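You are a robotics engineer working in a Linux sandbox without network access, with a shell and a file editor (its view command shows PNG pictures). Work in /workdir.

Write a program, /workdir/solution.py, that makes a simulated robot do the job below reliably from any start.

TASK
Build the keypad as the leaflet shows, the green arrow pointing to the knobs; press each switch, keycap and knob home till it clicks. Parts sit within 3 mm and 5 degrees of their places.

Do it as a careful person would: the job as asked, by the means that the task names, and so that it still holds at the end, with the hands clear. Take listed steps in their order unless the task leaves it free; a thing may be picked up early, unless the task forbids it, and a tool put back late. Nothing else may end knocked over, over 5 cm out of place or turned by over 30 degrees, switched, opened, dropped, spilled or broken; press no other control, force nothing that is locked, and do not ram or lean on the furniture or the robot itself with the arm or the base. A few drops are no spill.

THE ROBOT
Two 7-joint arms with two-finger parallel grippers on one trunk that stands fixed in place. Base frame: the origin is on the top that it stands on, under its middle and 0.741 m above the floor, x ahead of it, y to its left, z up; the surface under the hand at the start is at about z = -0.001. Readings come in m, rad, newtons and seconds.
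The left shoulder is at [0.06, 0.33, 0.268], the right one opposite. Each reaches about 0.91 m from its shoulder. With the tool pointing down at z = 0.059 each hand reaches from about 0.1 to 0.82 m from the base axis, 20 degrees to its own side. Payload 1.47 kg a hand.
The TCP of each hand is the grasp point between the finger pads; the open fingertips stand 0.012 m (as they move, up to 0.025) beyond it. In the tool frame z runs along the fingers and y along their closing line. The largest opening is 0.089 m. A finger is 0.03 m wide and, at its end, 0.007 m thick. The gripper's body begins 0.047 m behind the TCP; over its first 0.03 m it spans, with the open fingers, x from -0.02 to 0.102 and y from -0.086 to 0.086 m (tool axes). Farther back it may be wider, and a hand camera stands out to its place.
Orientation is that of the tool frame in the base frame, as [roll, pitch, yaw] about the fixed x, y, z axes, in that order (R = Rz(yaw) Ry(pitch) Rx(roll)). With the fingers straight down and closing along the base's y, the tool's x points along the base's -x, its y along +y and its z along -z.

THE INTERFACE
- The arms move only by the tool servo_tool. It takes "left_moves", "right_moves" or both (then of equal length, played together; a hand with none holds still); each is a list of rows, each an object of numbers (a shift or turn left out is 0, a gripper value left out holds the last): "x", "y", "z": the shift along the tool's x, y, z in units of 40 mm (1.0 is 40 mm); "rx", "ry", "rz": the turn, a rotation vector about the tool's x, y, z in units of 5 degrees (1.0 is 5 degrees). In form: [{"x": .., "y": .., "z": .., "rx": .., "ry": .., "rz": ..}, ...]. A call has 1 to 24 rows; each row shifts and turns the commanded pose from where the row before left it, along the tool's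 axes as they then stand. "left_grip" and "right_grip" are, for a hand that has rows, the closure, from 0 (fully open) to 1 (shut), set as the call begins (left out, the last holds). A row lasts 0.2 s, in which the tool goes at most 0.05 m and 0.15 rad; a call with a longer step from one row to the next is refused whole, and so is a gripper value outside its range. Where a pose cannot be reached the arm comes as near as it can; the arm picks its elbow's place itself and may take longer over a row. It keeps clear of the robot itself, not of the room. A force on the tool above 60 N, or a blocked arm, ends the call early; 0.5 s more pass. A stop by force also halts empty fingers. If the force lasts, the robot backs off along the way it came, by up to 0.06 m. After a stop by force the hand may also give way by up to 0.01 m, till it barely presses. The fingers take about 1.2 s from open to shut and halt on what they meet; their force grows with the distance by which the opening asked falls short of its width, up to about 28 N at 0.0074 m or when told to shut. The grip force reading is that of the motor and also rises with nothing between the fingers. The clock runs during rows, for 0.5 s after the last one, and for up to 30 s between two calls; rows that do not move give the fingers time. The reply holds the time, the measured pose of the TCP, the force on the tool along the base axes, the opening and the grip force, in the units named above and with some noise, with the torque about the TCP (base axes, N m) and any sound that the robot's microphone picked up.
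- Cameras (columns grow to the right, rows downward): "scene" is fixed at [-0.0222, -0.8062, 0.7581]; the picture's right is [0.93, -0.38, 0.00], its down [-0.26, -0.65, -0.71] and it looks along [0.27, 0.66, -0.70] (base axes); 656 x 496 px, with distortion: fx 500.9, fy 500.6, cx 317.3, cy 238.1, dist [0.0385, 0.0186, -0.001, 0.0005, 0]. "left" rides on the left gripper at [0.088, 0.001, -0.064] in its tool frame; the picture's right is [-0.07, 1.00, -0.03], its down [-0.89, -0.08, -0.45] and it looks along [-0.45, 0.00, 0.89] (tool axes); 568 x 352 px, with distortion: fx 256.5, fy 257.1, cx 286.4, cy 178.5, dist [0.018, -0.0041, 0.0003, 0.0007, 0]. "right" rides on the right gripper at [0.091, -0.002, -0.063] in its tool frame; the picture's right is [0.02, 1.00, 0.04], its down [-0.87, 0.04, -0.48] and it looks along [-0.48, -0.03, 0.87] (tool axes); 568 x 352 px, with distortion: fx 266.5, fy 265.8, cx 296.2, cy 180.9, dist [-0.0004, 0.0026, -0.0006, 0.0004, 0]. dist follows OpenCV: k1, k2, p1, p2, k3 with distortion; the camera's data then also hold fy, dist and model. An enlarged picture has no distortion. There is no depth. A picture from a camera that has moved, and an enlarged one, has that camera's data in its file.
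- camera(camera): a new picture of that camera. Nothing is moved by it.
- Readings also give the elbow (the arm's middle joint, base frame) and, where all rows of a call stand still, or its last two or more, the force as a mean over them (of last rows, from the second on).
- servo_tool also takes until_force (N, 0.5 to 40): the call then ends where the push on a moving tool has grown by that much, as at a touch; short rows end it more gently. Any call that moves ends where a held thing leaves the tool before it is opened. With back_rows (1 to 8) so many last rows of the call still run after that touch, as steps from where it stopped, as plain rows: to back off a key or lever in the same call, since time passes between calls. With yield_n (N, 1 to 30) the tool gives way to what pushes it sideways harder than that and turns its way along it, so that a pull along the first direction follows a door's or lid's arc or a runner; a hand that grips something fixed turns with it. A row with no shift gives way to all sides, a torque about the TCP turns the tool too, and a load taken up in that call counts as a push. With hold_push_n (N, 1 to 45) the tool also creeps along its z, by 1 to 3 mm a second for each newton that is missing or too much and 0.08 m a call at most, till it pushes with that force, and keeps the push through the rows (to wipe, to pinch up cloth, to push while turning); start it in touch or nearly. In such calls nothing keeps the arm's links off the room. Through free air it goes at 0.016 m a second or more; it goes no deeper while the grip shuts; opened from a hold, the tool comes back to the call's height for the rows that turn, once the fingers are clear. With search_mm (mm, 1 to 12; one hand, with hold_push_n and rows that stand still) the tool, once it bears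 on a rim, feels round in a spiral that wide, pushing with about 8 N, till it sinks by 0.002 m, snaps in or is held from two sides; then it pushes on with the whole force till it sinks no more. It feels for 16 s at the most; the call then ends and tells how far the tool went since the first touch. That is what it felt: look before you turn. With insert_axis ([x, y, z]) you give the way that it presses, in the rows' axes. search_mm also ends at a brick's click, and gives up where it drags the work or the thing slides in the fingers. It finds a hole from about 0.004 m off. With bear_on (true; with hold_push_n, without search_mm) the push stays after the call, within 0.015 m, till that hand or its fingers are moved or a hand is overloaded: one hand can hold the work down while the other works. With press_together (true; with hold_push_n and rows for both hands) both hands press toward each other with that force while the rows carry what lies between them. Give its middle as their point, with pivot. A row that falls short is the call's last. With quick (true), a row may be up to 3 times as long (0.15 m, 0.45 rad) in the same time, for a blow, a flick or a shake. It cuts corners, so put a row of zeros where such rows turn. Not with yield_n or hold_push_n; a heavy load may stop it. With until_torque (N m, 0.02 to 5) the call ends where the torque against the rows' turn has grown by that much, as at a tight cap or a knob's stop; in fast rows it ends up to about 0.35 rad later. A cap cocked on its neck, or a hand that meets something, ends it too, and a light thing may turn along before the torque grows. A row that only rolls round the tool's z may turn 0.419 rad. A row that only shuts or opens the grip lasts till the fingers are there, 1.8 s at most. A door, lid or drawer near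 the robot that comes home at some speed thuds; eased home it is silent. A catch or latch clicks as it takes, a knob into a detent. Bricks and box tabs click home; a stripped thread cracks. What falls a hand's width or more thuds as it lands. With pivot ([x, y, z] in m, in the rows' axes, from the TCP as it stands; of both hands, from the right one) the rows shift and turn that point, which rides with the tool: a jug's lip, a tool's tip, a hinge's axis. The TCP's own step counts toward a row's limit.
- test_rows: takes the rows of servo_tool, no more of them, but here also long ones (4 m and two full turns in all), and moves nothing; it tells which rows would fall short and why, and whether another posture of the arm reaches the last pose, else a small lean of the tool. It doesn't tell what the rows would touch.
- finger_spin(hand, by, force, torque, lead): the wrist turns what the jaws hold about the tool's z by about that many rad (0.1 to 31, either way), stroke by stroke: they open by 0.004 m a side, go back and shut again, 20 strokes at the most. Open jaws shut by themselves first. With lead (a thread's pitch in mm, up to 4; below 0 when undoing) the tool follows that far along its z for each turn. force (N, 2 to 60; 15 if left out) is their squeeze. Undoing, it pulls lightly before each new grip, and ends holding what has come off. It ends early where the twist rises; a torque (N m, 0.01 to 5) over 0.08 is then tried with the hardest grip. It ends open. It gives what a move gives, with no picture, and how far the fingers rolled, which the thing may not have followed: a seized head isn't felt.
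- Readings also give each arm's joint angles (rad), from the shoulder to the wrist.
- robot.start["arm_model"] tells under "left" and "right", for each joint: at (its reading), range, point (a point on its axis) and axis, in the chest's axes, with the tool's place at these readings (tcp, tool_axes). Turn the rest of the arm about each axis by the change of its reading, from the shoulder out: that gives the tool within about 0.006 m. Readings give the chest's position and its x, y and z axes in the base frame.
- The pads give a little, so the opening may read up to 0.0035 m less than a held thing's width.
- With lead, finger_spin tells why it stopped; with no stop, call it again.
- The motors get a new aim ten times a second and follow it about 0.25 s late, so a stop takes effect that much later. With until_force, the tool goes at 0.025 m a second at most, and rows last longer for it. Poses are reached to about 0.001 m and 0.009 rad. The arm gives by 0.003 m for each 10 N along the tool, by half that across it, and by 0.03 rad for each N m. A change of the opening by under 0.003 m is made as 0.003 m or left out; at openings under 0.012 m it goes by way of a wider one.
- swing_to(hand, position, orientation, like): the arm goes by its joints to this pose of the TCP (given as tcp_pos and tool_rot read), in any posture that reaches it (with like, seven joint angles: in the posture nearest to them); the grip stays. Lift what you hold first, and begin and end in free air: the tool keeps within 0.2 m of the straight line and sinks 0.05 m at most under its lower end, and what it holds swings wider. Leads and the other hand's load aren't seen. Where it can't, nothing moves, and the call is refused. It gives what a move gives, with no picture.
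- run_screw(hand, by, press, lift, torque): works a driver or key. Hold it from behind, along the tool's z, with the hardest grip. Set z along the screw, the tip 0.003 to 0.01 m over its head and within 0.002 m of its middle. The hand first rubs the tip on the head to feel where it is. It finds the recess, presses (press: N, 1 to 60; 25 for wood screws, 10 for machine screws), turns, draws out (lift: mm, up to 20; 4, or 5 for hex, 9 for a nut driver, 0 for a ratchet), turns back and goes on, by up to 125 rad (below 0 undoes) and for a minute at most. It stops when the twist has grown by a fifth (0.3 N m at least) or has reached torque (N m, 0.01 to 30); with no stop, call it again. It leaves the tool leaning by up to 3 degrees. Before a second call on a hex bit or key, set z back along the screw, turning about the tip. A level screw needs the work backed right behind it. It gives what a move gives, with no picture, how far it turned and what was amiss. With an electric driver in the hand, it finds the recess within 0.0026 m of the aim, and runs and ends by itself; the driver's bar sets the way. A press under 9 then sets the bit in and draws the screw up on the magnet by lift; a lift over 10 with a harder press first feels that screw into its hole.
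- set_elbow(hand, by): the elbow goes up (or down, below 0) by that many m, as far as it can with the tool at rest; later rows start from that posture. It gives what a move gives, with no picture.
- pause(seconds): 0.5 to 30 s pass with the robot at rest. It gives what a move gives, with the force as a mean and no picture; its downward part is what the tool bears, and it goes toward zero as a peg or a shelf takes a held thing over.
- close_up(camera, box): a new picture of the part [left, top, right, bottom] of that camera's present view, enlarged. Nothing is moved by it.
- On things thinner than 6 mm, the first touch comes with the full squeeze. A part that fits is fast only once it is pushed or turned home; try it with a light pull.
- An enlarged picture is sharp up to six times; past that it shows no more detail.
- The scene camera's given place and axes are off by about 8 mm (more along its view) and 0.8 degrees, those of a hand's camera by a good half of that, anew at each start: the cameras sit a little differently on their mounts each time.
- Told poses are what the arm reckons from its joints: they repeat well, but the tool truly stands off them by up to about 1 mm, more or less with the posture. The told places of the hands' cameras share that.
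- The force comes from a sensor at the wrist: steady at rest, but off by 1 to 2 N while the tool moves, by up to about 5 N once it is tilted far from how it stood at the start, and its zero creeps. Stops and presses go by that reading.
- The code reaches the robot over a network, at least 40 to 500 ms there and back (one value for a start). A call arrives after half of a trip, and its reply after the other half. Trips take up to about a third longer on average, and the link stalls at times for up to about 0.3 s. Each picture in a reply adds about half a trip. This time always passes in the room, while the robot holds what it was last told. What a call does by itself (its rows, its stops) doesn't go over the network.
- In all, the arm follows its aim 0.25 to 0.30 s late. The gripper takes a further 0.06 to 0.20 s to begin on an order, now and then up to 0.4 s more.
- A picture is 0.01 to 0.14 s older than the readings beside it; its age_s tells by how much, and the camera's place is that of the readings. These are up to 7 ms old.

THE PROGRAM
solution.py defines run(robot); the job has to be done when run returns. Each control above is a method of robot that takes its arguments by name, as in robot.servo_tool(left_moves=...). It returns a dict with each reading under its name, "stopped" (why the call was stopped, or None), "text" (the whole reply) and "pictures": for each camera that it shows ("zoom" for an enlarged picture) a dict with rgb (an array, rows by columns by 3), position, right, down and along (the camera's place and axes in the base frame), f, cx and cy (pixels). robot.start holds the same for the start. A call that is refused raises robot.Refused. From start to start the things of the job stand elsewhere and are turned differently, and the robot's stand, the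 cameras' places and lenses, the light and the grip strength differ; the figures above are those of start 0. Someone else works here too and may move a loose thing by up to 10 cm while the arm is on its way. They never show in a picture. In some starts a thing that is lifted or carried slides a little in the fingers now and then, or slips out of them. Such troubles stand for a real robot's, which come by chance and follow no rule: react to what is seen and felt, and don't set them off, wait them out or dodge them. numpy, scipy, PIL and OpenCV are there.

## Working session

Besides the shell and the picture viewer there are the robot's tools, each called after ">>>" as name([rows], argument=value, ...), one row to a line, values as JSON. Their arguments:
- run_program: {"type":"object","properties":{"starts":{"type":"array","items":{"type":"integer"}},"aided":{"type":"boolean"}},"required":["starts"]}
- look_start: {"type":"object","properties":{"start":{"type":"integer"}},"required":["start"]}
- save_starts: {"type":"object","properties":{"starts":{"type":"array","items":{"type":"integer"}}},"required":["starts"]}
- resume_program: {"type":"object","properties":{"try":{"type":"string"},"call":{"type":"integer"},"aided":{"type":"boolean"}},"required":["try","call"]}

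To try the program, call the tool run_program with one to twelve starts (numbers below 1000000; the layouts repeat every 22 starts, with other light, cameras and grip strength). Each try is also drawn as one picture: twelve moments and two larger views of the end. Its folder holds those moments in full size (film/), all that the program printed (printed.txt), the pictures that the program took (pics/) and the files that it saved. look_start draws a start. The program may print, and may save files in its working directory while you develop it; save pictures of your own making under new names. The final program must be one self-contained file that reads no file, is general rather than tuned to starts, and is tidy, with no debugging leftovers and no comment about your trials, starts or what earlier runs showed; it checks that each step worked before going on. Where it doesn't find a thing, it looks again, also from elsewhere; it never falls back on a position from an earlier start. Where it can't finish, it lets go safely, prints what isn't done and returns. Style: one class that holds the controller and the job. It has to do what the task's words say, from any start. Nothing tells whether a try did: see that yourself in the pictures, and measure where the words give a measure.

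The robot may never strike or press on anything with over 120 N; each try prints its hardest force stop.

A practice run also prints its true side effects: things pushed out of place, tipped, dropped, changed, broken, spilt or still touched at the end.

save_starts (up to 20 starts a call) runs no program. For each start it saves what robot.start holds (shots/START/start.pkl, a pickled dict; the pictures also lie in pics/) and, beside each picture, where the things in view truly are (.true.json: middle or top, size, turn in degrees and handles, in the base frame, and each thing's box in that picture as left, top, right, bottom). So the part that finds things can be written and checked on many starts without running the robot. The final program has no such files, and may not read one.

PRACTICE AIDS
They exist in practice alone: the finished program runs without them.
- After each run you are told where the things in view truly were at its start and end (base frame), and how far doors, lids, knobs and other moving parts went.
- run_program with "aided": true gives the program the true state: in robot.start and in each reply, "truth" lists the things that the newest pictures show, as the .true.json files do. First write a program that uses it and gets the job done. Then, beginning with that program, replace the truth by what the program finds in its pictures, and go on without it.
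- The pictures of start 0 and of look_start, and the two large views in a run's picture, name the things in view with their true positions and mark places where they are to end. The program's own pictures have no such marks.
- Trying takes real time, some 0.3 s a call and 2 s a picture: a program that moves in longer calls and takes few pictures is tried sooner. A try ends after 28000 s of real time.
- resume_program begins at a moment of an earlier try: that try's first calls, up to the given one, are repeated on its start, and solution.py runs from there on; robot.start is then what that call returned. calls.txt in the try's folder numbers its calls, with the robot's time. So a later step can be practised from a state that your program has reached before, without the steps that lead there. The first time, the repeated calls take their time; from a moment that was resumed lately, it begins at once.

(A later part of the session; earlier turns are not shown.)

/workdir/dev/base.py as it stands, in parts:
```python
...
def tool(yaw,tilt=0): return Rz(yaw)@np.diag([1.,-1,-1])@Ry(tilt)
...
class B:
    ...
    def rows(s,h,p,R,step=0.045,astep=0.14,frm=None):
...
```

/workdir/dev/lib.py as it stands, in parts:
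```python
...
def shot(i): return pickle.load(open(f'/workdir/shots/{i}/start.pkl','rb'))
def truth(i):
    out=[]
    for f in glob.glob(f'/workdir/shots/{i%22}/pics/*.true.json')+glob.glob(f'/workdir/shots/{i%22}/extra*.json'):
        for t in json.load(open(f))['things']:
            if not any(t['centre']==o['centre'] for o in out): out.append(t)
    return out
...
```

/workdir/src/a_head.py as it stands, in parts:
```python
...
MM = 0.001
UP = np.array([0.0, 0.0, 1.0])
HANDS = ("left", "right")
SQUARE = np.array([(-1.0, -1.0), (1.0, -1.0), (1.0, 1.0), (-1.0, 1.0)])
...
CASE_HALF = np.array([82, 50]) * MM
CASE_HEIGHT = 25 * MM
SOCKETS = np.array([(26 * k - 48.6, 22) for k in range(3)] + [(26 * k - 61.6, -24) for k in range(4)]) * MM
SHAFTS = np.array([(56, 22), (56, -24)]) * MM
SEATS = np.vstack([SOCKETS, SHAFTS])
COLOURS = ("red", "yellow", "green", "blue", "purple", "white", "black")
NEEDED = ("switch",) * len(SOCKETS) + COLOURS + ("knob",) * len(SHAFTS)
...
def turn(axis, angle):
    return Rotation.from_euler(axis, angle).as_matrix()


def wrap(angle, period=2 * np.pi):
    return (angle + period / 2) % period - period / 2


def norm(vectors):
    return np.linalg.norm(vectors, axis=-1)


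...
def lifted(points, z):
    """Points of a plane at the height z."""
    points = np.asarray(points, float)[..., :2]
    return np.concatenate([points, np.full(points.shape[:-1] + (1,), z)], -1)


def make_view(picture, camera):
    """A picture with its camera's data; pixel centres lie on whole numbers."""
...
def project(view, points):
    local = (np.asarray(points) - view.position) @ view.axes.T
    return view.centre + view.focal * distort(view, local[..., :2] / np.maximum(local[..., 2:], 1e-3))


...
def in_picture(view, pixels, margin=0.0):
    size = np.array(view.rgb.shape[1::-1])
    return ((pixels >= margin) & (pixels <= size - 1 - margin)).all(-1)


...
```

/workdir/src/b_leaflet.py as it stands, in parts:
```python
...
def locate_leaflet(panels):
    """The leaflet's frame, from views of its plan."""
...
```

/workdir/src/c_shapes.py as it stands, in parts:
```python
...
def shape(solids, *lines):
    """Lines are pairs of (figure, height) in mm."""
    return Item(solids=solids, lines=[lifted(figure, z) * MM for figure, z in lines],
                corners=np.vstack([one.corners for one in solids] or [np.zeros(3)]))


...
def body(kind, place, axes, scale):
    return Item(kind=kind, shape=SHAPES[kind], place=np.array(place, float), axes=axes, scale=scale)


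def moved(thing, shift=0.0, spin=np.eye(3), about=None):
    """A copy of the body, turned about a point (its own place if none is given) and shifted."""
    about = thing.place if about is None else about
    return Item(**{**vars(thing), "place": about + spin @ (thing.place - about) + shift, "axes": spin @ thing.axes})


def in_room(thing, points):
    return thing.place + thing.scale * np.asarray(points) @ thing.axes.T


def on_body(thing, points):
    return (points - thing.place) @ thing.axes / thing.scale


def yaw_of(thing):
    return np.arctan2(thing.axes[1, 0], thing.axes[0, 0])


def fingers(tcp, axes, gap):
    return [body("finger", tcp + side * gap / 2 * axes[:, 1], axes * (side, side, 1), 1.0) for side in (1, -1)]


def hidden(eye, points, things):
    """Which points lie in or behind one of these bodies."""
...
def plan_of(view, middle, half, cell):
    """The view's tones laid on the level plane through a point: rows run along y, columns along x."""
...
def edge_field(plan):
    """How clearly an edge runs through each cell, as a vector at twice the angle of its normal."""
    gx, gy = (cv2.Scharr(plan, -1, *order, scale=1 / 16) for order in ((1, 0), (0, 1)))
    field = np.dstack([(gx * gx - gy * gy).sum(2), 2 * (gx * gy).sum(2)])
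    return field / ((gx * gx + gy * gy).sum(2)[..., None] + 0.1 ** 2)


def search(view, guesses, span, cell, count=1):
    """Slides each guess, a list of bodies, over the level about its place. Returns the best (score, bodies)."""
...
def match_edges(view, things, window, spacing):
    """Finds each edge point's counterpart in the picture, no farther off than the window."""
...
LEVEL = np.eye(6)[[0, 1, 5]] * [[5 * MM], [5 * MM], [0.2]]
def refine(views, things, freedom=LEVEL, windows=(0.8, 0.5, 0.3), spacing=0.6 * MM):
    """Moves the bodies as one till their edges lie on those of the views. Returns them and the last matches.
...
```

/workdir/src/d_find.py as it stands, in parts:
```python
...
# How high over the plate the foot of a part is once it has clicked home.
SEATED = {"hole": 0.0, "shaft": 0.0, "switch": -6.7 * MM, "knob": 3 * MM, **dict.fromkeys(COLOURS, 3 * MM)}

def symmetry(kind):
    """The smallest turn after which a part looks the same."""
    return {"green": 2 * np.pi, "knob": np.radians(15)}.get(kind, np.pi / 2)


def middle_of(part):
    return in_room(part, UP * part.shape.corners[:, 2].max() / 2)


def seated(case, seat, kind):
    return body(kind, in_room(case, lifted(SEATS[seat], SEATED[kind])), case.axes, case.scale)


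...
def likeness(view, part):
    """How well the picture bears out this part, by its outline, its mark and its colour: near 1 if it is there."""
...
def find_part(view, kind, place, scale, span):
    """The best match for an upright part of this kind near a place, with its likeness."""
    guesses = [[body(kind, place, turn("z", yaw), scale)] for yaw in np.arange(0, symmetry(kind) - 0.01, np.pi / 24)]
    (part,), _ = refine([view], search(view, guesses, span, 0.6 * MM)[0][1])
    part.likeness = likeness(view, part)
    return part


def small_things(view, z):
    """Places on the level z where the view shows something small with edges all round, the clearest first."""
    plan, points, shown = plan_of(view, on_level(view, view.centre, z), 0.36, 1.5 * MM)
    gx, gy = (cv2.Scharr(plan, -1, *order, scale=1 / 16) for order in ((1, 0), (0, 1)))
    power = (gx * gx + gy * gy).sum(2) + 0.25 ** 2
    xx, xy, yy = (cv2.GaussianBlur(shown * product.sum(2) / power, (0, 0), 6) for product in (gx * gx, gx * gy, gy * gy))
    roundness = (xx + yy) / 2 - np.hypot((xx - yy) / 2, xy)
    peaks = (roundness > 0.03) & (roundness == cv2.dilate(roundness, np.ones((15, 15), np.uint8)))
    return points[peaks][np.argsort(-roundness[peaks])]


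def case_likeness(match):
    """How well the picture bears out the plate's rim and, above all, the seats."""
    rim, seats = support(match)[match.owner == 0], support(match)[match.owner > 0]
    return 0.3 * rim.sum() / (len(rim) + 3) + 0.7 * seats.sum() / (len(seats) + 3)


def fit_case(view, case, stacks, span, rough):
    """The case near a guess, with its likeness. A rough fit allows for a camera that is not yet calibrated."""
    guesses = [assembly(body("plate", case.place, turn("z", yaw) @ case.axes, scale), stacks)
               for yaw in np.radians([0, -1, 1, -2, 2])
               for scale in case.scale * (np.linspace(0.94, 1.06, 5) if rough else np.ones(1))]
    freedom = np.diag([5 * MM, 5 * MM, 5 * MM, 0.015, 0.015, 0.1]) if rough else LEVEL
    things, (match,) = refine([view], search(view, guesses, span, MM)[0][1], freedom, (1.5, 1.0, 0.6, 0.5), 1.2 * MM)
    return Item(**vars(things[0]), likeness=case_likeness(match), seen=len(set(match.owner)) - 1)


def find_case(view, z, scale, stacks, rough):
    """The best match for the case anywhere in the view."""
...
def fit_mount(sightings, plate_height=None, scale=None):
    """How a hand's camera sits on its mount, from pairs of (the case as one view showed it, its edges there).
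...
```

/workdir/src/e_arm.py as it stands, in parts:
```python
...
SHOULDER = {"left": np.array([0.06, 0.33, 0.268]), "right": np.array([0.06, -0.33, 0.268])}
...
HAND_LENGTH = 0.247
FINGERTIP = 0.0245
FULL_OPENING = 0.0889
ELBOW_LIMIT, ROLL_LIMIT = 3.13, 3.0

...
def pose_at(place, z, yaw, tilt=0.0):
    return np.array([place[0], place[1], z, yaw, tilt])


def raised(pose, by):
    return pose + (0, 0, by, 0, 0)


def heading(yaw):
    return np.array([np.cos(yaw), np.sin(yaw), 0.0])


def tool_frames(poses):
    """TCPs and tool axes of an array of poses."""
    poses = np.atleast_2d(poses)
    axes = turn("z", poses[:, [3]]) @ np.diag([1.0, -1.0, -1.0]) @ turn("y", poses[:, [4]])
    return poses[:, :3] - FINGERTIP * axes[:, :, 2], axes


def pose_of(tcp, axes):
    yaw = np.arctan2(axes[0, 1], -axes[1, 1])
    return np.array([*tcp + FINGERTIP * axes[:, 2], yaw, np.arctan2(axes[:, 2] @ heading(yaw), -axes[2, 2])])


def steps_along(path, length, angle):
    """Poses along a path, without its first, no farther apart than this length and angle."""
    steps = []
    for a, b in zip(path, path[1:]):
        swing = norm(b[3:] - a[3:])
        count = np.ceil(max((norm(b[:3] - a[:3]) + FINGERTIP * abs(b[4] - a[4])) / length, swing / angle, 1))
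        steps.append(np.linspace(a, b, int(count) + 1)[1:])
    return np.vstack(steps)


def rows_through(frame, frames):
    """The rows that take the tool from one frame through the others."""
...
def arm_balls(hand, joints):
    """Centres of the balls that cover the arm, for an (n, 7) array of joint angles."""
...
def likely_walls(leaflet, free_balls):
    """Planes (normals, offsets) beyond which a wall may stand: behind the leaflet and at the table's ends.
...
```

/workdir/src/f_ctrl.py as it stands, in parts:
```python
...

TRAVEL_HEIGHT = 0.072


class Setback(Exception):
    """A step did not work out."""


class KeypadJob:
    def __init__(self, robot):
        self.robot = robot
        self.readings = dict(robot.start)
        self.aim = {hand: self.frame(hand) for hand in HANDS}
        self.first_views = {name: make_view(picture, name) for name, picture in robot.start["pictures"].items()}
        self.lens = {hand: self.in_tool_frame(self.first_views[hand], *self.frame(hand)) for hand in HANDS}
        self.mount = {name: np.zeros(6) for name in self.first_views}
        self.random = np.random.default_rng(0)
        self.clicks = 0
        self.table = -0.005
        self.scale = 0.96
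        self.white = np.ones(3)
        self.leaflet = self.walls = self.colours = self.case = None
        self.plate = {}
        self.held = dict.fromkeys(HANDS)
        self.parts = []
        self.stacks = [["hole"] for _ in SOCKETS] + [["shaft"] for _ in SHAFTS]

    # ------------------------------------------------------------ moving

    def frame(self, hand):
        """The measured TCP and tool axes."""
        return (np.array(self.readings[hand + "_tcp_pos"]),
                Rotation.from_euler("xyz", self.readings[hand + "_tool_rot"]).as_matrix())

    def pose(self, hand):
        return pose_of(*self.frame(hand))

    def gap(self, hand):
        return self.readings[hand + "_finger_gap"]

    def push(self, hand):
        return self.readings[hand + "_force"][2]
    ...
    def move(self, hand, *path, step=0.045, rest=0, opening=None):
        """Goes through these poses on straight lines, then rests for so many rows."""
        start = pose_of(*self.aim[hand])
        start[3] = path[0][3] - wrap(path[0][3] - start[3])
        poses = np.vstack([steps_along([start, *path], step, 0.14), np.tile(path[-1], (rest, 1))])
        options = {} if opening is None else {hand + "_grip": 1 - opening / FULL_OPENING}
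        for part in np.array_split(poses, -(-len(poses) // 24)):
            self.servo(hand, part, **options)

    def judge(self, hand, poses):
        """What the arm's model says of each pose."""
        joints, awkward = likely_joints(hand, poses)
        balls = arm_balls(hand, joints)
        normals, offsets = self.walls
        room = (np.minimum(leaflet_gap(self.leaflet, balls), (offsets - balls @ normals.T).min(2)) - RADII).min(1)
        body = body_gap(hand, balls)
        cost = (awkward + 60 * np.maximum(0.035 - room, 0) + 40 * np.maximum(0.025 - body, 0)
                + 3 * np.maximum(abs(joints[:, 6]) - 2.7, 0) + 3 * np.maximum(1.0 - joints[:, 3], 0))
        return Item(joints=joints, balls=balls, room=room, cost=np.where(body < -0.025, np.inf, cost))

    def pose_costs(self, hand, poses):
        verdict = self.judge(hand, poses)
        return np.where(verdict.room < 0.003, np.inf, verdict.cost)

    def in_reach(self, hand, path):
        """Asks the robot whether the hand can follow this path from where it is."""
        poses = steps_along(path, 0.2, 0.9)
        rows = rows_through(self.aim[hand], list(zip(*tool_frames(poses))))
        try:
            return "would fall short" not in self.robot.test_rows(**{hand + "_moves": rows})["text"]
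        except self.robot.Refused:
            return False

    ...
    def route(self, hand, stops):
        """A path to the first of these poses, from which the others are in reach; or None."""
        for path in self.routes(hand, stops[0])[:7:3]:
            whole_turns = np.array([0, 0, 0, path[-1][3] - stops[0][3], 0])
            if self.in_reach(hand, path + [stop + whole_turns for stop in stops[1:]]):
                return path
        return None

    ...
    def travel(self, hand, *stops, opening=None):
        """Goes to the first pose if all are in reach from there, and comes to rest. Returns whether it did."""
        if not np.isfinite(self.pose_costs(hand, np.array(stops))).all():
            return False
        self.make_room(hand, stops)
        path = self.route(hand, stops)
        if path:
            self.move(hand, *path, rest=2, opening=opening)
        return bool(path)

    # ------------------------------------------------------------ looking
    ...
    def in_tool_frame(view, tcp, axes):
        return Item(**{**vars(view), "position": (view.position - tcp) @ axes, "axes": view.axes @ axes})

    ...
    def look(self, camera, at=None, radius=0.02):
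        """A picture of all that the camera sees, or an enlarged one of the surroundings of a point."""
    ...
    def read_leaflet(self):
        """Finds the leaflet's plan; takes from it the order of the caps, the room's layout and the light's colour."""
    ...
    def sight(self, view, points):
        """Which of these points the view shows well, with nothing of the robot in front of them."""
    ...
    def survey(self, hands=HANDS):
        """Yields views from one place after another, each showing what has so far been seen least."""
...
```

```bash
cd /workdir && mkdir -p old && cp -r src old/src1 && python - <<'EOF'
import re
s=open('src/f_ctrl.py').read()
a=s.index('TRAVEL_HEIGHT ='); b=s.index('    def judge(')
s=s[:a]+'''TRAVEL_HEIGHT = 0.072
# How high over a part's foot the fingertips take it, and how wide it is there.
GRIP_HEIGHT = {"switch": 9 * MM, "knob": 4 * MM, **dict.fromkeys(COLOURS, 2 * MM)}
GRIP_WIDTH = {"switch": 13.8 * MM, "knob": 21.9 * MM, **dict.fromkeys(COLOURS, 18 * MM)}


class KeypadJob:
    """Drives the robot through the job. A step that doesn't work out raises RuntimeError and is tried again."""

    def __init__(self, robot):
        self.robot = robot
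        self.readings = dict(robot.start)
        self.first_views = {name: make_view(picture, name) for name, picture in robot.start["pictures"].items()}
        self.lens = {hand: self.in_tool_frame(self.first_views[hand], *self.frame(hand)) for hand in HANDS}
        self.mount = {name: np.zeros(6) for name in self.first_views}
        self.random = np.random.default_rng(0)
        self.clicks = 0
        self.table = -0.005
        self.scale = 0.96
        self.white = np.ones(3)
        self.leaflet = self.walls = self.colours = self.case = None
        self.calibrations = {}
        self.held = dict.fromkeys(HANDS)
        self.failed_poses = {hand: [] for hand in HANDS}
        self.parts = []
        self.vacated = []
        self.stacks = [["hole"] for _ in SOCKETS] + [["shaft"] for _ in SHAFTS]

    # ------------------------------------------------------------ moving

    def frame(self, hand):
        """The measured TCP and tool axes."""
        return (np.array(self.readings[hand + "_tcp_pos"]),
                Rotation.from_euler("xyz", self.readings[hand + "_tool_rot"]).as_matrix())

    def pose(self, hand):
        return pose_of(*self.frame(hand))

    def gap(self, hand):
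        return self.readings[hand + "_finger_gap"]

    def balls(self, hand):
        return arm_balls(hand, self.readings[hand + "_joint angles"])

    def servo(self, hand, rows, opening=None, **options):
        """Runs rows of the tool's servo. Returns whether a touch that was asked for ended them."""
        grip = {} if opening is None else {hand + "_grip": 1 - opening / FULL_OPENING}
        for batch in np.array_split(rows, -(-len(rows) // 24)):
            reply = self.robot.servo_tool(**{hand + "_moves": list(batch)}, **grip, **options)
            self.readings.update(reply)
            self.clicks += any(line.startswith("heard") and ("snap" in line or "click" in line)
                               for line in reply["text"].splitlines())
            if reply["stopped"] and options:
                return True
            if reply["stopped"] or "out of reach" in reply["text"]:
                raise RuntimeError(f"the {hand} hand was {reply['stopped'] or 'short of its aim'}")
        return False

    def move(self, hand, *path, step=0.045, rest=1, **options):
        """Goes through these poses on straight lines, then rests for so many rows."""
        start = self.pose(hand)
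        start[3] = path[0][3] - wrap(path[0][3] - start[3])
        frames = list(zip(*tool_frames(steps_along([start, *path], step, 0.14))))
        return self.servo(hand, rows_through(self.frame(hand), frames) + [{}] * rest, **options)

    def feel(self, hand, goal, step=5 * MM):
        """Goes straight to a pose, but stops at a touch. Returns whether it did."""
        return self.move(hand, goal, step=step, rest=0, until_force=4.0)

    def settle(self, hand, goal, tolerance):
        """Trims the pose till it is this near the goal along each axis, or as near as a few tries get it."""
        for gain in 1.0, 0.7, 0.5:
            error = goal[:3] - self.pose(hand)[:3]
            if (abs(error) < tolerance).all():
                break
            tcp, axes = self.frame(hand)
            self.servo(hand, rows_through((tcp, axes), [(tcp + gain * error, axes)]))

    def above(self, pose):
        return np.r_[pose[:2], self.table + TRAVEL_HEIGHT + FINGER_HALF * abs(np.sin(pose[4])), pose[3:]]

    def rise(self, hand):
        if self.pose(hand)[2] < self.above(self.pose(hand))[2] - 5 * MM:
            self.move(hand, self.above(self.pose(hand)), step=0.02)

    def set_opening(self, hand, opening):
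        self.servo(hand, [{}, {}], opening)

'''+s[b:]
s=s.replace('''        verdict = self.judge(hand, poses)
        return np.where(verdict.room < 0.003, np.inf, verdict.cost)
''','''        """How ill each pose suits the hand. Poses like one that has failed cost more."""
        verdict = self.judge(hand, poses)
        costs = np.where(verdict.room < 0.003, np.inf, verdict.cost)
        for failed in self.failed_poses[hand]:
            costs += 2.5 * (abs(wrap(poses - failed)) < (0.02, 0.02, np.inf, 0.25, 0.15)).all(-1)
        return costs
''')
s=s.replace("rows_through(self.aim[hand], list(zip(*tool_frames(poses))))","rows_through(self.frame(hand), list(zip(*tool_frames(poses))))")
s=s.replace("start = pose_of(*self.aim[hand])\n        short_turn","start = self.pose(hand)\n        short_turn")
s=s.replace('''        path = self.route(hand, stops)
        if path:
            self.move(hand, *path, rest=2, opening=opening)
        return bool(path)
''','''        self.failed_poses[hand].append(stops[-1])
        path = self.route(hand, stops)
        if path:
            self.move(hand, *path, rest=2, opening=opening)
            self.failed_poses[hand].pop()
        return bool(path)
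''')
open('src/f_ctrl.py','w').write(s)

s=open('src/e_arm.py').read()
s=s.replace("FINGERTIP = 0.0245\n","FINGERTIP = 0.0245\nFINGER_HALF = 0.015\n")
s=s.replace('''def steps_along(''','''def held_by(part, tcp, axes):
    """The part in the frame of the tool."""
    return moved(part, -tcp, axes.T, tcp)


def poses_for(held, places, yaws):
    """The poses that stand a held part upright at these places and yaws."""
    tilt = np.arctan2(held.axes[0, 2], -held.axes[2, 2])
    (tcp,), (axes,) = tool_frames(pose_at((0, 0), 0, 0, tilt))
    carried = moved(held, tcp, axes, np.zeros(3))
    yaws = np.reshape(yaws, (-1, 1)) - yaw_of(carried)
    return np.hstack([places - turn("z", yaws) @ carried.place, yaws, np.full_like(yaws, tilt)])


def finger_room(poses, opening, things):
    """How far the open fingers keep from these bodies at each pose."""
    outline = np.array([(x * half, side * (opening / 2 + y), FINGERTIP - back) for side in (1, -1)
                        for x in np.linspace(-1, 1, 9)
                        for half, y, back in np.array([(15, 0, 0), (15, 7.5, 0), (12, 14, 9), (10, 19, 28)]) * MM])
    tcps, axes = tool_frames(poses)
    points = tcps[:, None] + outline @ axes.transpose(0, 2, 1)
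    room = np.full(len(tcps), np.inf)
    for thing in things:
        for planes in (one.planes for one in thing.shape.solids):
            room = np.minimum(room, (on_body(thing, points) @ planes[:, :3].T + planes[:, 3]).max(2).min(1))
    return room


def steps_along(''')
open('src/e_arm.py','w').write(s)

s=open('src/d_find.py').read()
s=s.replace('"switch": -6.7 * MM, "knob": 3 * MM, **dict.fromkeys(COLOURS, 3 * MM)','"switch": -6.1 * MM, "knob": 1.6 * MM, **dict.fromkeys(COLOURS, 5 * MM)')
s=s.replace('''def middle_of(part):
    return in_room(part, UP * part.shape.corners[:, 2].max() / 2)
''','''def top_of(part):
    return in_room(part, UP * part.shape.corners[:, 2].max())


def middle_of(part):
    return (part.place + top_of(part)) / 2
''')
s=s.replace('''def small_things(''','''def find_held(view, part, axes):
    """The part between the fingers, with its likeness. It may have slid and turned on their pads."""
    freedom = np.vstack([np.hstack([axes.T * [[2 * MM], [0.5 * MM], [2 * MM]], np.zeros((3, 3))]),
                         np.hstack([np.zeros((3, 3)), axes.T * [[0.01], [0.05], [0.01]]])])

    def fitted(guess):
        (found,), _ = refine([view], guess, freedom, (1.2, 0.8, 0.5, 0.3))
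        found.likeness = likeness(view, found)
        return found

    best = fitted([part])
    for pitch in np.radians([0, -10, 10, -20, 20, -32, 32]):
        if best.likeness > 0.78:
            break
        spin = Rotation.from_rotvec(pitch * axes[:, 1]).as_matrix()
        guesses = [[moved(part, -sunk * MM * UP, spin, middle_of(part))] for sunk in (0, 3, 6, -3)]
        best = max(best, fitted(search(view, guesses, 9 * MM, 0.5 * MM)[0][1]), key=lambda found: found.likeness)
    return best


def small_things(''')
s=s.replace("if rough else LEVEL\n","if rough else np.diag([5 * MM, 5 * MM, MM, 0.003, 0.003, 0.1])\n")
open('src/d_find.py','w').write(s)
EOF
cat > src/g_job.py <<'EOF'

    # ------------------------------------------------------------ the case

    def plate_height(self):
        return self.table + CASE_HEIGHT * self.scale

    def case_block(self):
        return body("case", self.case.place, self.case.axes, self.scale)

    def spot_case(self, view, span=8 * MM):
        """The case in this view, looked for first where it last was; or None."""
        rough = view.camera not in self.calibrations
        case = None
        if self.case:
            guess = body("plate", lifted(self.case.place, self.plate_height()), turn("z", yaw_of(self.case)), self.scale)
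            case = fit_case(view, guess, self.stacks, span, rough)
        if not case or case.likeness < 0.6 or case.seen < 3:
            case = find_case(view, self.plate_height(), self.scale, self.stacks, rough)
            if case.likeness < 0.6 or case.seen < 5:
                return None
        self.case = case
        return case

    def seek_case(self, first_views=()):
        if not any(self.spot_case(view) for view in itertools.chain(first_views, self.survey())):
            raise RuntimeError("the case is nowhere to be seen")

    def sight_case(self, hand):
        """Looks at the empty sockets from all the sides that the hand can reach, high and low by turns."""
        sightings = []
        bearing = np.arctan2(*(self.case.place - SHOULDER[hand])[1::-1])
        rolls = np.radians([-150, -90, -30, 30, 90, 150]) * (-1 if wrap(self.pose(hand)[3] - bearing) > 0 else 1)
        for yaw in bearing + rolls:
            height, back = ((0.075, 0.03), (0.14, 0.0))[len(sightings) % 3 == 1]
            middle = in_room(self.case, lifted(SOCKETS.mean(0), 0)) - back * heading(yaw)
            poses = np.array([pose_at(middle + side * heading(yaw + np.pi / 2), self.table + height + lift, yaw)
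                              for lift in (0, 0.05) for side in (0, -0.04, 0.04)])
            if not self.travel(hand, poses[np.argmin(self.pose_costs(hand, poses) + 0.1 * np.arange(6))], opening=0.0):
                continue
            view, before = self.look(hand), self.case
            case = self.spot_case(view, 20 * MM)
            if not case:
                self.seek_case()
            if not case or sightings and norm((case.place - before.place)[:2]) > 30 * MM:
                raise RuntimeError("the case is not where it was")
            holes = [seated(case, seat, "hole") for seat in range(len(SOCKETS))]
            sightings.append((case, match_edges(view, holes, 0.7 * MM, 1.5 * MM)))
        if len(sightings) < 3:
            raise RuntimeError(f"the {hand} hand can't get round the case")
        return sightings

    def touch_plate(self, hand, case):
        """The height at which the hand's shut fingers meet the plate."""
        poses = np.array([pose_at(in_room(case, (x, 0, 0)), case.place[2], yaw_of(case) + yaw)
                          for x in (0.0, 0.03, -0.05) for yaw in np.arange(8) * np.pi / 4])
        for pose in self.best_first(hand, poses)[:8]:
            if self.travel(hand, self.above(pose), pose, opening=0.0):
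                self.move(hand, raised(pose, 0.016))
                touched = self.feel(hand, raised(pose, -0.014), 1.5 * MM)
                height = self.pose(hand)[2]
                self.rise(hand)
                if touched:
                    return height
                break
        raise RuntimeError(f"the {hand} hand did not touch the plate")

    def calibrate(self, hand):
        """Measures the hand's camera, the size of the keypad and the table's height on the empty case."""
        sightings = self.sight_case(hand)
        _, case, disagreement = fit_mount(sightings)
        if disagreement > 0.6 * MM:
            raise RuntimeError("the views of the case disagree")
        height = self.touch_plate(hand, case)
        self.calibrations[hand] = Item(sightings=sightings, height=height, scale=case.scale)
        self.scale = np.mean([one.scale for one in self.calibrations.values()])
        self.table = np.mean([one.height for one in self.calibrations.values()]) - CASE_HEIGHT * self.scale
        for camera, one in self.calibrations.items():
            self.mount[camera], self.case, _ = fit_mount(one.sightings, one.height, self.scale)

    # ------------------------------------------------------------ the loose parts

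    def missing(self):
        """The kinds of the parts that are neither fitted nor known to lie somewhere."""
        known = [part.kind for part in self.parts + list(filter(None, self.held.values()))]
        return Counter(NEEDED) - Counter(known + [kind for stack in self.stacks for kind in stack])

    def take_stock(self, view, dismissed):
        """Adds the parts that this view shows. Spots that turn out to be something else are added to dismissed."""
        spots = small_things(view, self.table + 8 * MM)
        zoom = None
        for spot in spots[self.sight(view, spots)]:
            if (not self.missing() or (abs(on_body(self.case, spot)[:2]) < CASE_HALF + 8 * MM).all()
                    or hidden(view.position, spot[None], [self.case_block()])[0]
                    or any(norm(spot - middle_of(part)) < 20 * MM for part in self.parts)
                    or sum(norm(spot - known) < 10 * MM for known in dismissed) > 1):
                continue
            if not zoom or not in_picture(zoom, project(zoom, spot + lifted(SQUARE, 0) * 18 * MM)).all():
                zoom = self.look(view.camera, spot, 0.035)
            part = max((find_part(zoom, kind, lifted(spot, self.table), self.scale, 14 * MM) for kind in self.missing()),
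                       key=lambda part: part.likeness)
            if part.likeness > 0.66 and all(norm(part.place - known.place) > 12 * MM for known in self.parts):
                self.parts.append(part)
            else:
                dismissed.append(spot)

    def seek_parts(self):
        dismissed = []
        for view in self.survey(self.calibrations):
            self.take_stock(view, dismissed)
            if not self.missing():
                return

    # ------------------------------------------------------------ choosing how to hold a part

    def best_first(self, hand, poses, extra=0.0):
        """The poses that the hand may take, the easiest first."""
        costs = self.pose_costs(hand, poses) + 0.08 * abs(wrap(poses[:, 3] - self.pose(hand)[3])) + extra
        return poses[np.argsort(costs)[:np.isfinite(costs).sum()]]

    def opening_for(self, kind, margin):
        return GRIP_WIDTH[kind] * self.scale + 2 * margin

    def crowding(self, poses, part, things):
        """A cost for each pose at which the open fingers come near one of these bodies."""
        room = finger_room(poses, self.opening_for(part.kind, 4 * MM), [thing for thing in things if thing is not part])
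        return np.where(room < 0, np.inf, np.maximum(3 * MM - room, 0) / MM)

    def grasps(self, part):
        """Poses at which the fingers can take a part, each with a cost for being tilted or askew."""
        poses, costs = [], []
        for yaw in np.arange(16) * np.pi / 8:
            askew = 0.0 if part.kind == "knob" else abs(wrap(yaw, np.pi / 2))
            for tilt in np.radians([0, 20, -20, 40]) if askew < 0.5 else []:
                upright = 1 - abs(tilt) / (np.pi / 4)
                ahead = np.sign(tilt) * FINGER_HALF * (np.cos(tilt) - upright * abs(upright))
                height = part.place[2] + GRIP_HEIGHT[part.kind] * self.scale + FINGER_HALF * abs(np.sin(tilt))
                poses.append(pose_at(part.place + ahead * heading(yaw_of(part) + yaw), height, yaw_of(part) + yaw, tilt))
                costs.append(3 * abs(tilt) + 4 * askew)
        return np.array(poses), np.array(costs)

    def gripped(self, part, tcp, axes):
        """How a part sits in the tool once the fingers have centred and squared it."""
        square = wrap(pose_of(tcp, axes)[3] - yaw_of(part), np.pi / 2)
        return held_by(moved(part, axes[:, 1] * ((tcp - part.place) @ axes[:, 1]), turn("z", square)), tcp, axes)

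    def seat_poses(self, held, seat):
        """The poses that bring a held part home at a seat, each with a cost for the room that the fingers have."""
        home = seated(self.case, seat, held.kind)
        turns = np.arange(0, 6.2, max(symmetry(held.kind), np.pi / 6))
        poses = poses_for(held, home.place, yaw_of(home) + turns)
        neighbours = [seated(self.case, k, stack[-1]) for k, stack in enumerate(self.stacks) if k != seat]
        return poses, self.crowding(poses, held, neighbours)

    def pick_options(self, seat, kind):
        """Triples of (hand, part, grasp) for a seat, best first. It counts against a grasp if it won't do at the seat."""
        options = []
        for part in (part for part in self.parts if part.kind == kind):
            poses, costs = self.grasps(part)
            near = [thing for thing in self.parts if norm(thing.place - part.place) < 0.07]
            costs += self.crowding(poses, part, near + [self.case_block()])
            ends = [self.seat_poses(self.gripped(part, *frame), seat) for frame in zip(*tool_frames(poses))]
            seat_poses, seat_costs = (np.concatenate(column) for column in zip(*ends))
            for hand in self.calibrations:
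                at_seat = (self.pose_costs(hand, seat_poses) + seat_costs).reshape(len(poses), -1).min(1)
                way = 0.3 * norm(poses[:, :3] - self.pose(hand)[:3]) + 0.08 * abs(wrap(poses[:, 3] - self.pose(hand)[3]))
                total = costs + self.pose_costs(hand, poses) + np.minimum(at_seat, 2.0) + way
                options += [(cost, hand, part, pose) for cost, pose in zip(total, poses) if np.isfinite(cost)]
        return [option[1:] for option in sorted(options, key=lambda option: option[0])]

    # ------------------------------------------------------------ picking and putting down

    def fetch(self, seat, kind):
        """Picks up a part of this kind. Returns the hand that holds it."""
        if not any(part.kind == kind for part in self.parts):
            self.seek_parts()
        for hand, part, pose in self.pick_options(seat, kind)[:12]:
            if self.travel(hand, self.above(pose), pose, opening=self.opening_for(kind, 4 * MM)):
                self.pick(hand, part, pose)
                return hand
        raise RuntimeError(f"no {kind} is in sight and in reach")

    def pick(self, hand, part, pose):
        """Takes the part, over which the hand hovers, with the fingertips at this pose."""
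        seen = find_part(self.look(hand, middle_of(part), 0.022), part.kind, part.place, self.scale, 8 * MM)
        self.parts = [known for known in self.parts if known is not part]
        if seen.likeness > 0.6:
            pose = pose + (*(seen.place - part.place), wrap(yaw_of(seen) - yaw_of(part), symmetry(part.kind)), 0)
            if not self.feel(hand, pose):
                self.settle(hand, pose, (1.5 * MM, 1.5 * MM, 0.6 * MM))
                self.set_opening(hand, 0.0)
                if abs(self.gap(hand) - self.opening_for(part.kind, 0)) < 2.5 * MM:
                    self.held[hand] = self.gripped(seen, *self.frame(hand))
                    self.vacated.append(seen.place)
                    self.rise(hand)
                    return
                self.set_opening(hand, self.opening_for(part.kind, 4 * MM))
            self.failed_poses[hand].append(pose)
            self.rise(hand)
        self.take_stock(self.look(hand), [])
        raise RuntimeError(f"the {part.kind} could not be taken where it was seen")

    def carried(self, hand):
        tcp, axes = self.frame(hand)
        return moved(self.held[hand], tcp, axes, np.zeros(3))

    def check_hold(self, hand):
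        """Looks how the part sits in the fingers. Returns whether it was made out."""
        if self.gap(hand) < 5 * MM:
            raise RuntimeError(f"the {self.held[hand].kind} has slipped out")
        part = self.carried(hand)
        seen = find_held(self.look(hand, middle_of(part), 0.02), part, self.frame(hand)[1])
        if seen.likeness < 0.55:
            return False
        if seen.axes[:, 2] @ part.axes[:, 2] > np.cos(np.radians(3)):
            seen = moved(part, middle_of(seen) - middle_of(part))
        self.held[hand] = held_by(seen, *self.frame(hand))
        return True

    def let_go(self, hand):
        self.set_opening(hand, self.gap(hand) + 6 * MM)
        self.held[hand] = None
        self.rise(hand)

    def put_down(self, hand):
        """Stands the held part on a bare spot of the table where it is easy to take again, square to the case if it can."""
        held = self.held[hand]
        spots = lifted(np.vstack([self.random.uniform((0.15, -0.5, 0), (0.6, 0.5, 0), (150, 3)), *self.vacated]), self.table)
        free = (abs(on_body(self.case, spots)[:, :2]) > CASE_HALF + 0.04).any(1)
        for part in self.parts:
            free &= norm(spots - part.place) > 0.042
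        turns = np.tile(np.arange(4) * np.pi / 2, free.sum())
        poses = poses_for(held, np.repeat(spots[free], 4, 0), yaw_of(self.case) + turns)
        handy = sum(np.minimum(self.pose_costs(one, poses * (1, 1, 1, 1, 0)), 1).reshape(-1, 4).mean(1) for one in HANDS)
        for pose in self.best_first(hand, poses, np.repeat(handy, 4) + 0.5 * (turns > 0))[:10]:
            if not self.travel(hand, self.above(pose), pose):
                continue
            part = self.carried(hand)
            part.place[2] = self.table
            view = self.look(hand, part.place, 0.04)
            if is_bare(view, part.place, 0.03):
                self.feel(hand, raised(pose, -10 * MM))
                if self.pose(hand)[2] < pose[2] + 8 * MM:
                    self.let_go(hand)
                    self.parts.append(part)
                    return
                self.rise(hand)
            self.failed_poses[hand].append(pose)
        raise RuntimeError(f"there is no room to put the {held.kind} down")

    # ------------------------------------------------------------ fitting

    def sight_seat(self, hand):
        """Finds the case anew from where the hand is."""
        view = self.look(hand)
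        if self.held[hand]:
            view.blinds = view.blinds + [self.carried(hand)]
        before = self.case
        found = self.spot_case(view)
        if not found or norm(in_room(found, lifted(SEATS, 0)) - in_room(before, lifted(SEATS, 0))).max() > 12 * MM:
            self.rise(hand)
            if not found:
                self.seek_case()
            raise RuntimeError("the case has moved")

    def line_up(self, hand, seat):
        """Brings the held part to just above its seat, by sight of both. Returns whether it got there."""
        for _ in range(4):
            if not self.check_hold(hand):
                return False
            self.sight_seat(hand)
            poses, _ = self.seat_poses(self.held[hand], seat)
            home = poses[np.argmin(abs(wrap(poses[:, 3] - self.pose(hand)[3])))]
            if abs(home[4] - self.pose(hand)[4]) > np.radians(12):
                return False
            entry = top_of(seated(self.case, seat, self.stacks[seat][-1])) - seated(self.case, seat, self.held[hand].kind).place
            ready = raised(home, entry[2] + 2.5 * MM)
            if norm(ready[:3] - self.pose(hand)[:3]) < 2.5 * MM:
                self.settle(hand, ready, (0.45 * MM, 0.45 * MM, 2 * MM))
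                return True
            self.move(hand, np.r_[ready[:2], max(ready[2], self.pose(hand)[2] - 10 * MM), ready[3:]], ready,
                      step=5 * MM, rest=1, until_force=4.0)
        return False

    def press(self, hand, force, **options):
        """Pushes straight down with this force, then eases off. Returns whether something clicked."""
        clicks, unloaded = self.clicks, np.array(self.readings[hand + "_force"])
        down = (-UP @ self.frame(hand)[1]).tolist()
        self.servo(hand, [{}] * 6, hold_push_n=force, insert_axis=down, **options)
        load = self.readings[hand + "_force"] - unloaded
        if norm(load) > 4:
            tcp, axes = self.frame(hand)
            self.servo(hand, rows_through((tcp, axes), [(tcp + load * ARM_GIVE, axes)]))
        return self.clicks > clicks

    def insert(self, hand, seat):
        """Carries the held part to its seat and presses it home. Returns whether it clicked."""
        poses, crowding = self.seat_poses(self.held[hand], seat)
        if not any(self.travel(hand, self.above(pose), pose) for pose in self.best_first(hand, poses, crowding)[:3]):
            return False
        for force in 25, 40, 40:
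            if not self.line_up(hand, seat):
                break
            ready = self.pose(hand)
            if self.press(hand, force, search_mm=3):
                return True
            self.feel(hand, np.r_[self.pose(hand)[:2], ready[2:]])
        self.rise(hand)
        return False

    def fit(self, seat, kind):
        hand = next((hand for hand in HANDS if self.held[hand]), None) or self.fetch(seat, kind)
        if not self.insert(hand, seat):
            self.put_down(hand)
            raise RuntimeError(f"the {kind} did not go home")
        self.stacks[seat].append(kind)
        self.let_go(hand)

    # ------------------------------------------------------------ the job

    def recover(self):
        """Gets the hands up from the work after a step that failed, and notes what they have lost."""
        for hand in HANDS:
            if self.gap(hand) < 5 * MM:
                self.held[hand] = None
            self.rise(hand)

    def persist(self, step, *arguments, tries=8):
        for remaining in reversed(range(tries)):
            try:
                self.recover()
                return step(*arguments)
            except (RuntimeError, self.robot.Refused):
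                if not remaining:
                    raise

    def steps(self):
        """Pairs of (seat, kind of part) in the leaflet's order."""
        return [*enumerate(["switch"] * len(SOCKETS)), *enumerate(self.colours),
                *enumerate(["knob"] * len(SHAFTS), len(SOCKETS))]

    def build(self):
        self.read_leaflet()
        self.persist(self.seek_case, [self.first_views[hand] for hand in HANDS], tries=3)
        for hand in HANDS:
            self.persist(self.calibrate, hand, tries=3)
        self.persist(self.seek_parts)
        for seat, kind in self.steps():
            self.persist(self.fit, seat, kind)
EOF
python - <<'EOF'
s=open('/workdir/src/d_find.py').read()
s=s.replace('''def case_likeness(''','''def is_bare(view, place, half):
    """Whether the view shows the table about this place, and no edge on it."""
    plan, _, shown = plan_of(view, place, half, MM)
    return shown.mean() > 0.9 and (norm(edge_field(plan)) > 0.5)[shown].mean() < 0.01


def case_likeness(''')
open('/workdir/src/d_find.py','w').write(s)
s=open('/workdir/src/e_arm.py').read()
s=s.replace("ELBOW_LIMIT, ROLL","ARM_GIVE = np.array([0.15, 0.15, 0.3]) * MM  # for each newton\nELBOW_LIMIT, ROLL",1)
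open('/workdir/src/e_arm.py','w').write(s)
EOF
cat > dev/spy.py <<'EOF'

# ---- development wrapper: logs calls, keeps pictures
import pickle, time, traceback, copy
np.set_printoptions(suppress=True,linewidth=250,precision=4)
LOG=open('log.txt','w')
def log(*a): print(*a,file=LOG,flush=True)
def _f(v,d=1): return ' '.join(str(round(float(x),d)) for x in v)
def _p(p): return _f(np.r_[p[:3]*1000,np.degrees(wrap(p[3:]))])
class Spy:
    def __init__(s,r): s.r=r; s.start=r.start; s.Refused=r.Refused; s.n=0; s.truth=r.start.get('truth'); s.f=open('pics.pkl','wb'); s.tag=''; s.job=None
    def __getattr__(s,name):
        def call(**kw):
            try: o=getattr(s.r,name)(**kw)
            except s.Refused as e: s.n+=1; log(s.n,'REFUSED',name,e); raise
            s.n+=1
            if o.get('truth'): s.truth=o['truth']
            who='/'.join([f.name for f in traceback.extract_stack()[-9:-1] if f.name not in('servo','move','look','wrapped','<genexpr>','persist','in_reach','route')][-2:])
            if name=='test_rows':
                if 'every row' not in o['text']: log(s.n,'test',who,o['text'][:230])
            elif name in('close_up','camera'):
                p=dict(list(o['pictures'].values())[0]); p['rgb']=cv2.imencode('.jpg',p['rgb'],[1,97,cv2.IMWRITE_JPEG_SAMPLING_FACTOR,cv2.IMWRITE_JPEG_SAMPLING_FACTOR_444])[1]; j=s.job
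                pickle.dump(dict(p,n=s.n,camera=kw['camera'],tag=s.tag,who=who,truth=o.get('truth'),white=j.white,mount=j.mount[kw['camera']],table=j.table,scale=j.scale,case=j.case and (j.case.place,j.case.axes),gap=j.gap(kw['camera']) if kw['camera']!='scene' else 0,held=(lambda b:b and (b.kind,b.place,b.axes))(j.held.get(kw['camera'])),frame=j.frame(kw['camera']) if kw['camera']!='scene' else None,stacks=j.stacks),s.f); s.f.flush()
                log(s.n,'pic',who,s.tag)
            else:
                h=kw.get('hand') or ('left' if 'left_moves' in kw else 'right')
                extra=[l[:200] for l in o['text'].split('\n') if not l.startswith(('clock','left_','right_','chest','hardest','stops so')) and 'joints allow' not in l]
                extra=['TOUCH' if 'as much as was asked' in l else 'SANK' if 'sank and bears' in l else l.replace('the '+h+' tool went since the first touch','went') for l in extra]
                p=pose_of(np.array(o[h+'_tcp_pos']),Rotation.from_euler('xyz',o[h+'_tool_rot']).as_matrix())
                log(s.n,who,h[0],'t%.0f'%o['clock'],'[%s]'%_p(p),'F',_f(o[h+'_force']),'g%.1f'%(o[h+'_finger_gap']*1000),*extra,'| q',o[h+'_joint angles'])
            return o
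        return call

def _wrap(name,fmt,pre=None):
    cls=hasattr(KeypadJob,name); f=getattr(KeypadJob,name) if cls else globals()[name]
    def wrapped(*a,**k):
        if pre: pre(*a)
        try: o=f(*a,**k)
        except RuntimeError as e:
            if not getattr(e,'told',0): log('SETBACK',name,e); e.told=1
            raise
        t=fmt and fmt(o,*a)
        if t: log('  #',name,t)
        return o
    if cls: setattr(KeypadJob,name,wrapped)
    else: globals()[name]=wrapped
def _b(b): return '%s [%s] yaw %.1f'%(b.kind,_f(b.place*1000),np.degrees(yaw_of(b)))+(' tip %.0f'%np.degrees(np.arccos(b.axes[2,2])) if b.axes[2,2]<.9995 else '')
def _state(j,*a):
    log('STEP',*a,'n',j.robot.n,'cpu %.0f'%time.process_time())
    d={k:v for k,v in vars(j).items() if k not in('robot','first_views','lens','readings')}
    d['calibrations']={h:Item(height=c.height,scale=c.scale) for h,c in j.calibrations.items()}
    pickle.dump(d,open('state_%d.pkl'%j.robot.n,'wb'))
def _rel(j,h): c=j.carried(h); k=np.argmin(norm(SEATS-on_body(j.case,c.place)[:2])); return _f((c.place-seated(j.case,k,c.kind).place)@turn('z',j.pose(h)[3])*1000)
_wrap('find_part',lambda o,*a:o.likeness>.45 and _b(o)+' like %.2f'%o.likeness)
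_wrap('find_held',lambda o,v,b,ax:'%s d[%s] r[%s] like %.2f'%(o.kind,_f((middle_of(o)-middle_of(b))@ax*1000),_f(np.degrees(Rotation.from_matrix(o.axes@b.axes.T).as_rotvec()@ax)),o.likeness))
_wrap('fit_case',lambda o,*a:_b(o)+' like %.2f seen %d'%(o.likeness,o.seen))
_wrap('fit_mount',lambda o,*a:'[%s] %s s %.4f dis %.2f n %d'%(_f(o[0]*1000),_b(o[1]),o[1].scale,o[2]*1000,len(a[0])))
_wrap('fit',None,_state)
_wrap('calibrate',None,lambda j,h:log('CAL',h))
_wrap('seek_parts',lambda o,j,*a:'PARTS missing %s'%dict(j.missing()),lambda j,*a:log('SEEK',dict(j.missing())))
_wrap('travel',lambda o,j,h,*s:not o and 'FAILED %s %s'%(h,_p(s[-1])))
_wrap('put_down',None,lambda j,h,*a:log('PUTDOWN',h))
_wrap('press',lambda o,j,h,*a:'PRESS click %s %s'%(o,j.held[h] and '%s from %s to %s'%(j.held[h].kind,j._from,_rel(j,h))),lambda j,h,*a:setattr(j,'_from',j.held[h] and _rel(j,h)))
EOF
cat > dev/full.py <<'EOF'
def run(robot):
    r=Spy(robot); j=r.job=KeypadJob(r)
    try: j.build(); log('DONE')
    except Exception: log('FAILED',traceback.format_exc())
EOF
cat > dev/t_plan.py <<'EOF'
exec(open('dev/lib.py').read())
class R: pass
def kind_of(n): return 'switch' if 'switch' in n else 'knob' if 'knob' in n else n.split()[0] if 'keycap' in n else None
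def job(i):
    r=R(); r.start=shot(i); j=KeypadJob(r); T=truth(i)
    j.leaflet=locate_leaflet(sorted(filter(None,map(find_panel,j.first_views.values())),key=lambda p:p.misfit)); j.walls=likely_walls(j.leaflet,np.vstack([j.balls(h) for h in HANDS]))
    j.calibrations=dict.fromkeys(HANDS); j.colours=list(COLOURS)
    c=[t for t in T if 'case' in t['name']]
    if not c: return None
    c=c[0]; j.table=c['centre'][2]-.018; j.case=body('plate',lifted(c['centre'],j.plate_height()),turn('z',np.radians(c['turn_deg'] if 'turn_deg' in c else c['yaw'])),.96)
    j.parts=[body(kind_of(t['name']),lifted(t['centre'],j.table),turn('z',np.radians(t.get('turn_deg',t.get('yaw')))),.96) for t in T if kind_of(t['name'])]
    return j
if __name__=='__main__':
  for i in range(22):
    j=job(i)
    if not j: print(i,'no case'); continue
    out=[]; t0=time.time()
    for seat,kind in j.steps():
        o=j.pick_options(seat,kind)
        if not o: out.append('-' if not any(p.kind==kind for p in j.parts) else 'NONE')
        else:
            h,part,p=o[0]; held=j.gripped(part,*next(zip(*tool_frames(p)))); ps,cr=j.seat_poses(held,seat); c=(j.pose_costs(h,ps)+cr).min(); g=j.pose_costs(h,p[None])[0]
            out.append(h[0]+('t%d'%np.degrees(p[4]) if p[4] else '')+('(%.1f,%.1f)'%(g,c) if max(g,c)>.6 else '')); j.parts=[q for q in j.parts if q is not part]
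        j.stacks[seat].append(kind)
    print(i,j.case.place[:2],' '.join(out),'%.1fs'%(time.time()-t0))
EOF
python -c "
import json,glob
print(json.load(open(glob.glob('/workdir/shots/0/pics/*.true.json')[0]))['things'][0])"
```

```text
{'name': 'keypad case', 'centre': [0.093, -0.158, 0.017], 'size': [0.156, 0.095, 0.035], 'yaw': -72.0, 'tilt': 0, 'foot_top_z': [-0.001, 0.035], 'box': [269, 282, 290, 311]}
```

```bash
cd /workdir && python dev/t_plan.py
```

```text
0 [ 0.093 -0.158] r l l r l(0.0,1.5) l(0.0,1.1) - r l l lt-20 l(0.0,1.5) l(0.0,1.1) r(0.0,1.4) r(0.0,1.4) lt20(0.1,1.0) 1.5s
1 [0.219 0.15 ] r r l r r r l r r r rt-20 r r(0.9,0.0) r r - 1.7s
2 [0.181 0.074] l l l l r l r l r r l r l r r - 1.7s
3 [0.196 0.063] r r r l r l r l r l r l l r r - 1.6s
4 [ 0.36  -0.145] l l l l l r r r l l r r l r l - 1.6s
5 [ 0.232 -0.102] r r r r l l r(0.8,0.0) l l l r l r r l - 1.6s
6 [0.339 0.11 ] l r l l r l(0.8,0.0) l(1.2,0.0) r l r r l r r r - 1.7s
7 [0.136 0.03 ] l l l rt-20 r(0.8,1.3) lt-20(0.2,1.3) lt-20(1.7,0.6) l l r l l(0.0,1.1) r(0.0,1.3) r(0.0,1.0) r - 1.7s
8 [ 0.321 -0.002] r r l l l r l(0.7,0.0) r l(1.8,0.0) l r r l r l - 1.6s
9 [ 0.27 -0.06] l l l l lt-20 l(1.7,0.0) lt-20(2.2,0.2) l r r(0.7,0.0) l r - r l l 1.8s
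10 [ 0.301 -0.034] l l r l r r l(1.7,0.0) l l l r r r l(1.0,0.0) r - 1.6s
11 [ 0.215 -0.036] l l r r r l r l l l r l l l(0.8,0.0) l - 1.6s
12 [ 0.299 -0.094] l l l r r r l(0.9,0.0) r l(1.6,0.0) l rt-20 l l l l(1.5,0.0) - 1.6s
13 [ 0.34 -0.14] l l l l l l r r l r l r l(0.7,0.0) r r - 1.6s
14 [ 0.329 -0.045] r l l l l r r l r l l l l(0.9,0.0) l l - 1.6s
15 [ 0.226 -0.04 ] l l l r l(0.7,0.0) r(0.8,0.0) r(1.7,0.0) r r r r r(1.8,0.0) l l r(1.1,0.0) - 1.6s
16 [0.295 0.119] r l r r l l r(1.2,0.0) r r l l r rt-20 r r - 1.6s
17 [ 0.346 -0.093] l l l l l r l(1.2,0.0) l r l r l l lt-20 l - 1.7s
18 [0.158 0.055] l r r rt-20 r(0.4,0.8) - - r r r l(0.0,1.0) l r(1.7,0.0) r r r 1.2s
19 [ 0.226 -0.092] l l l l l l l(0.8,0.0) l(0.7,0.0) r l l l(1.1,0.0) r r l(1.0,0.0) - 1.6s
20 [0.509 0.046] r r r l l r(0.7,0.0) r(0.8,0.0) r l(0.7,0.0) l r r r r r - 1.6s
21 [0.353 0.035] r l r r r r l r r l r r r r r - 1.7s
```

```bash
cd /workdir && cat > dev/b.sh <<'EOF'
#!/bin/bash
cd /workdir && cat src/*.py dev/spy.py dev/${1:-full}.py > solution.py && python -c "import ast;ast.parse(open('solution.py').read())" && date
EOF
chmod +x dev/b.sh; dev/b.sh; python -m pyflakes solution.py 2>&1 | head -3
```

```text
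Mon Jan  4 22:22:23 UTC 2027
python3.13: No module named pyflakes
```

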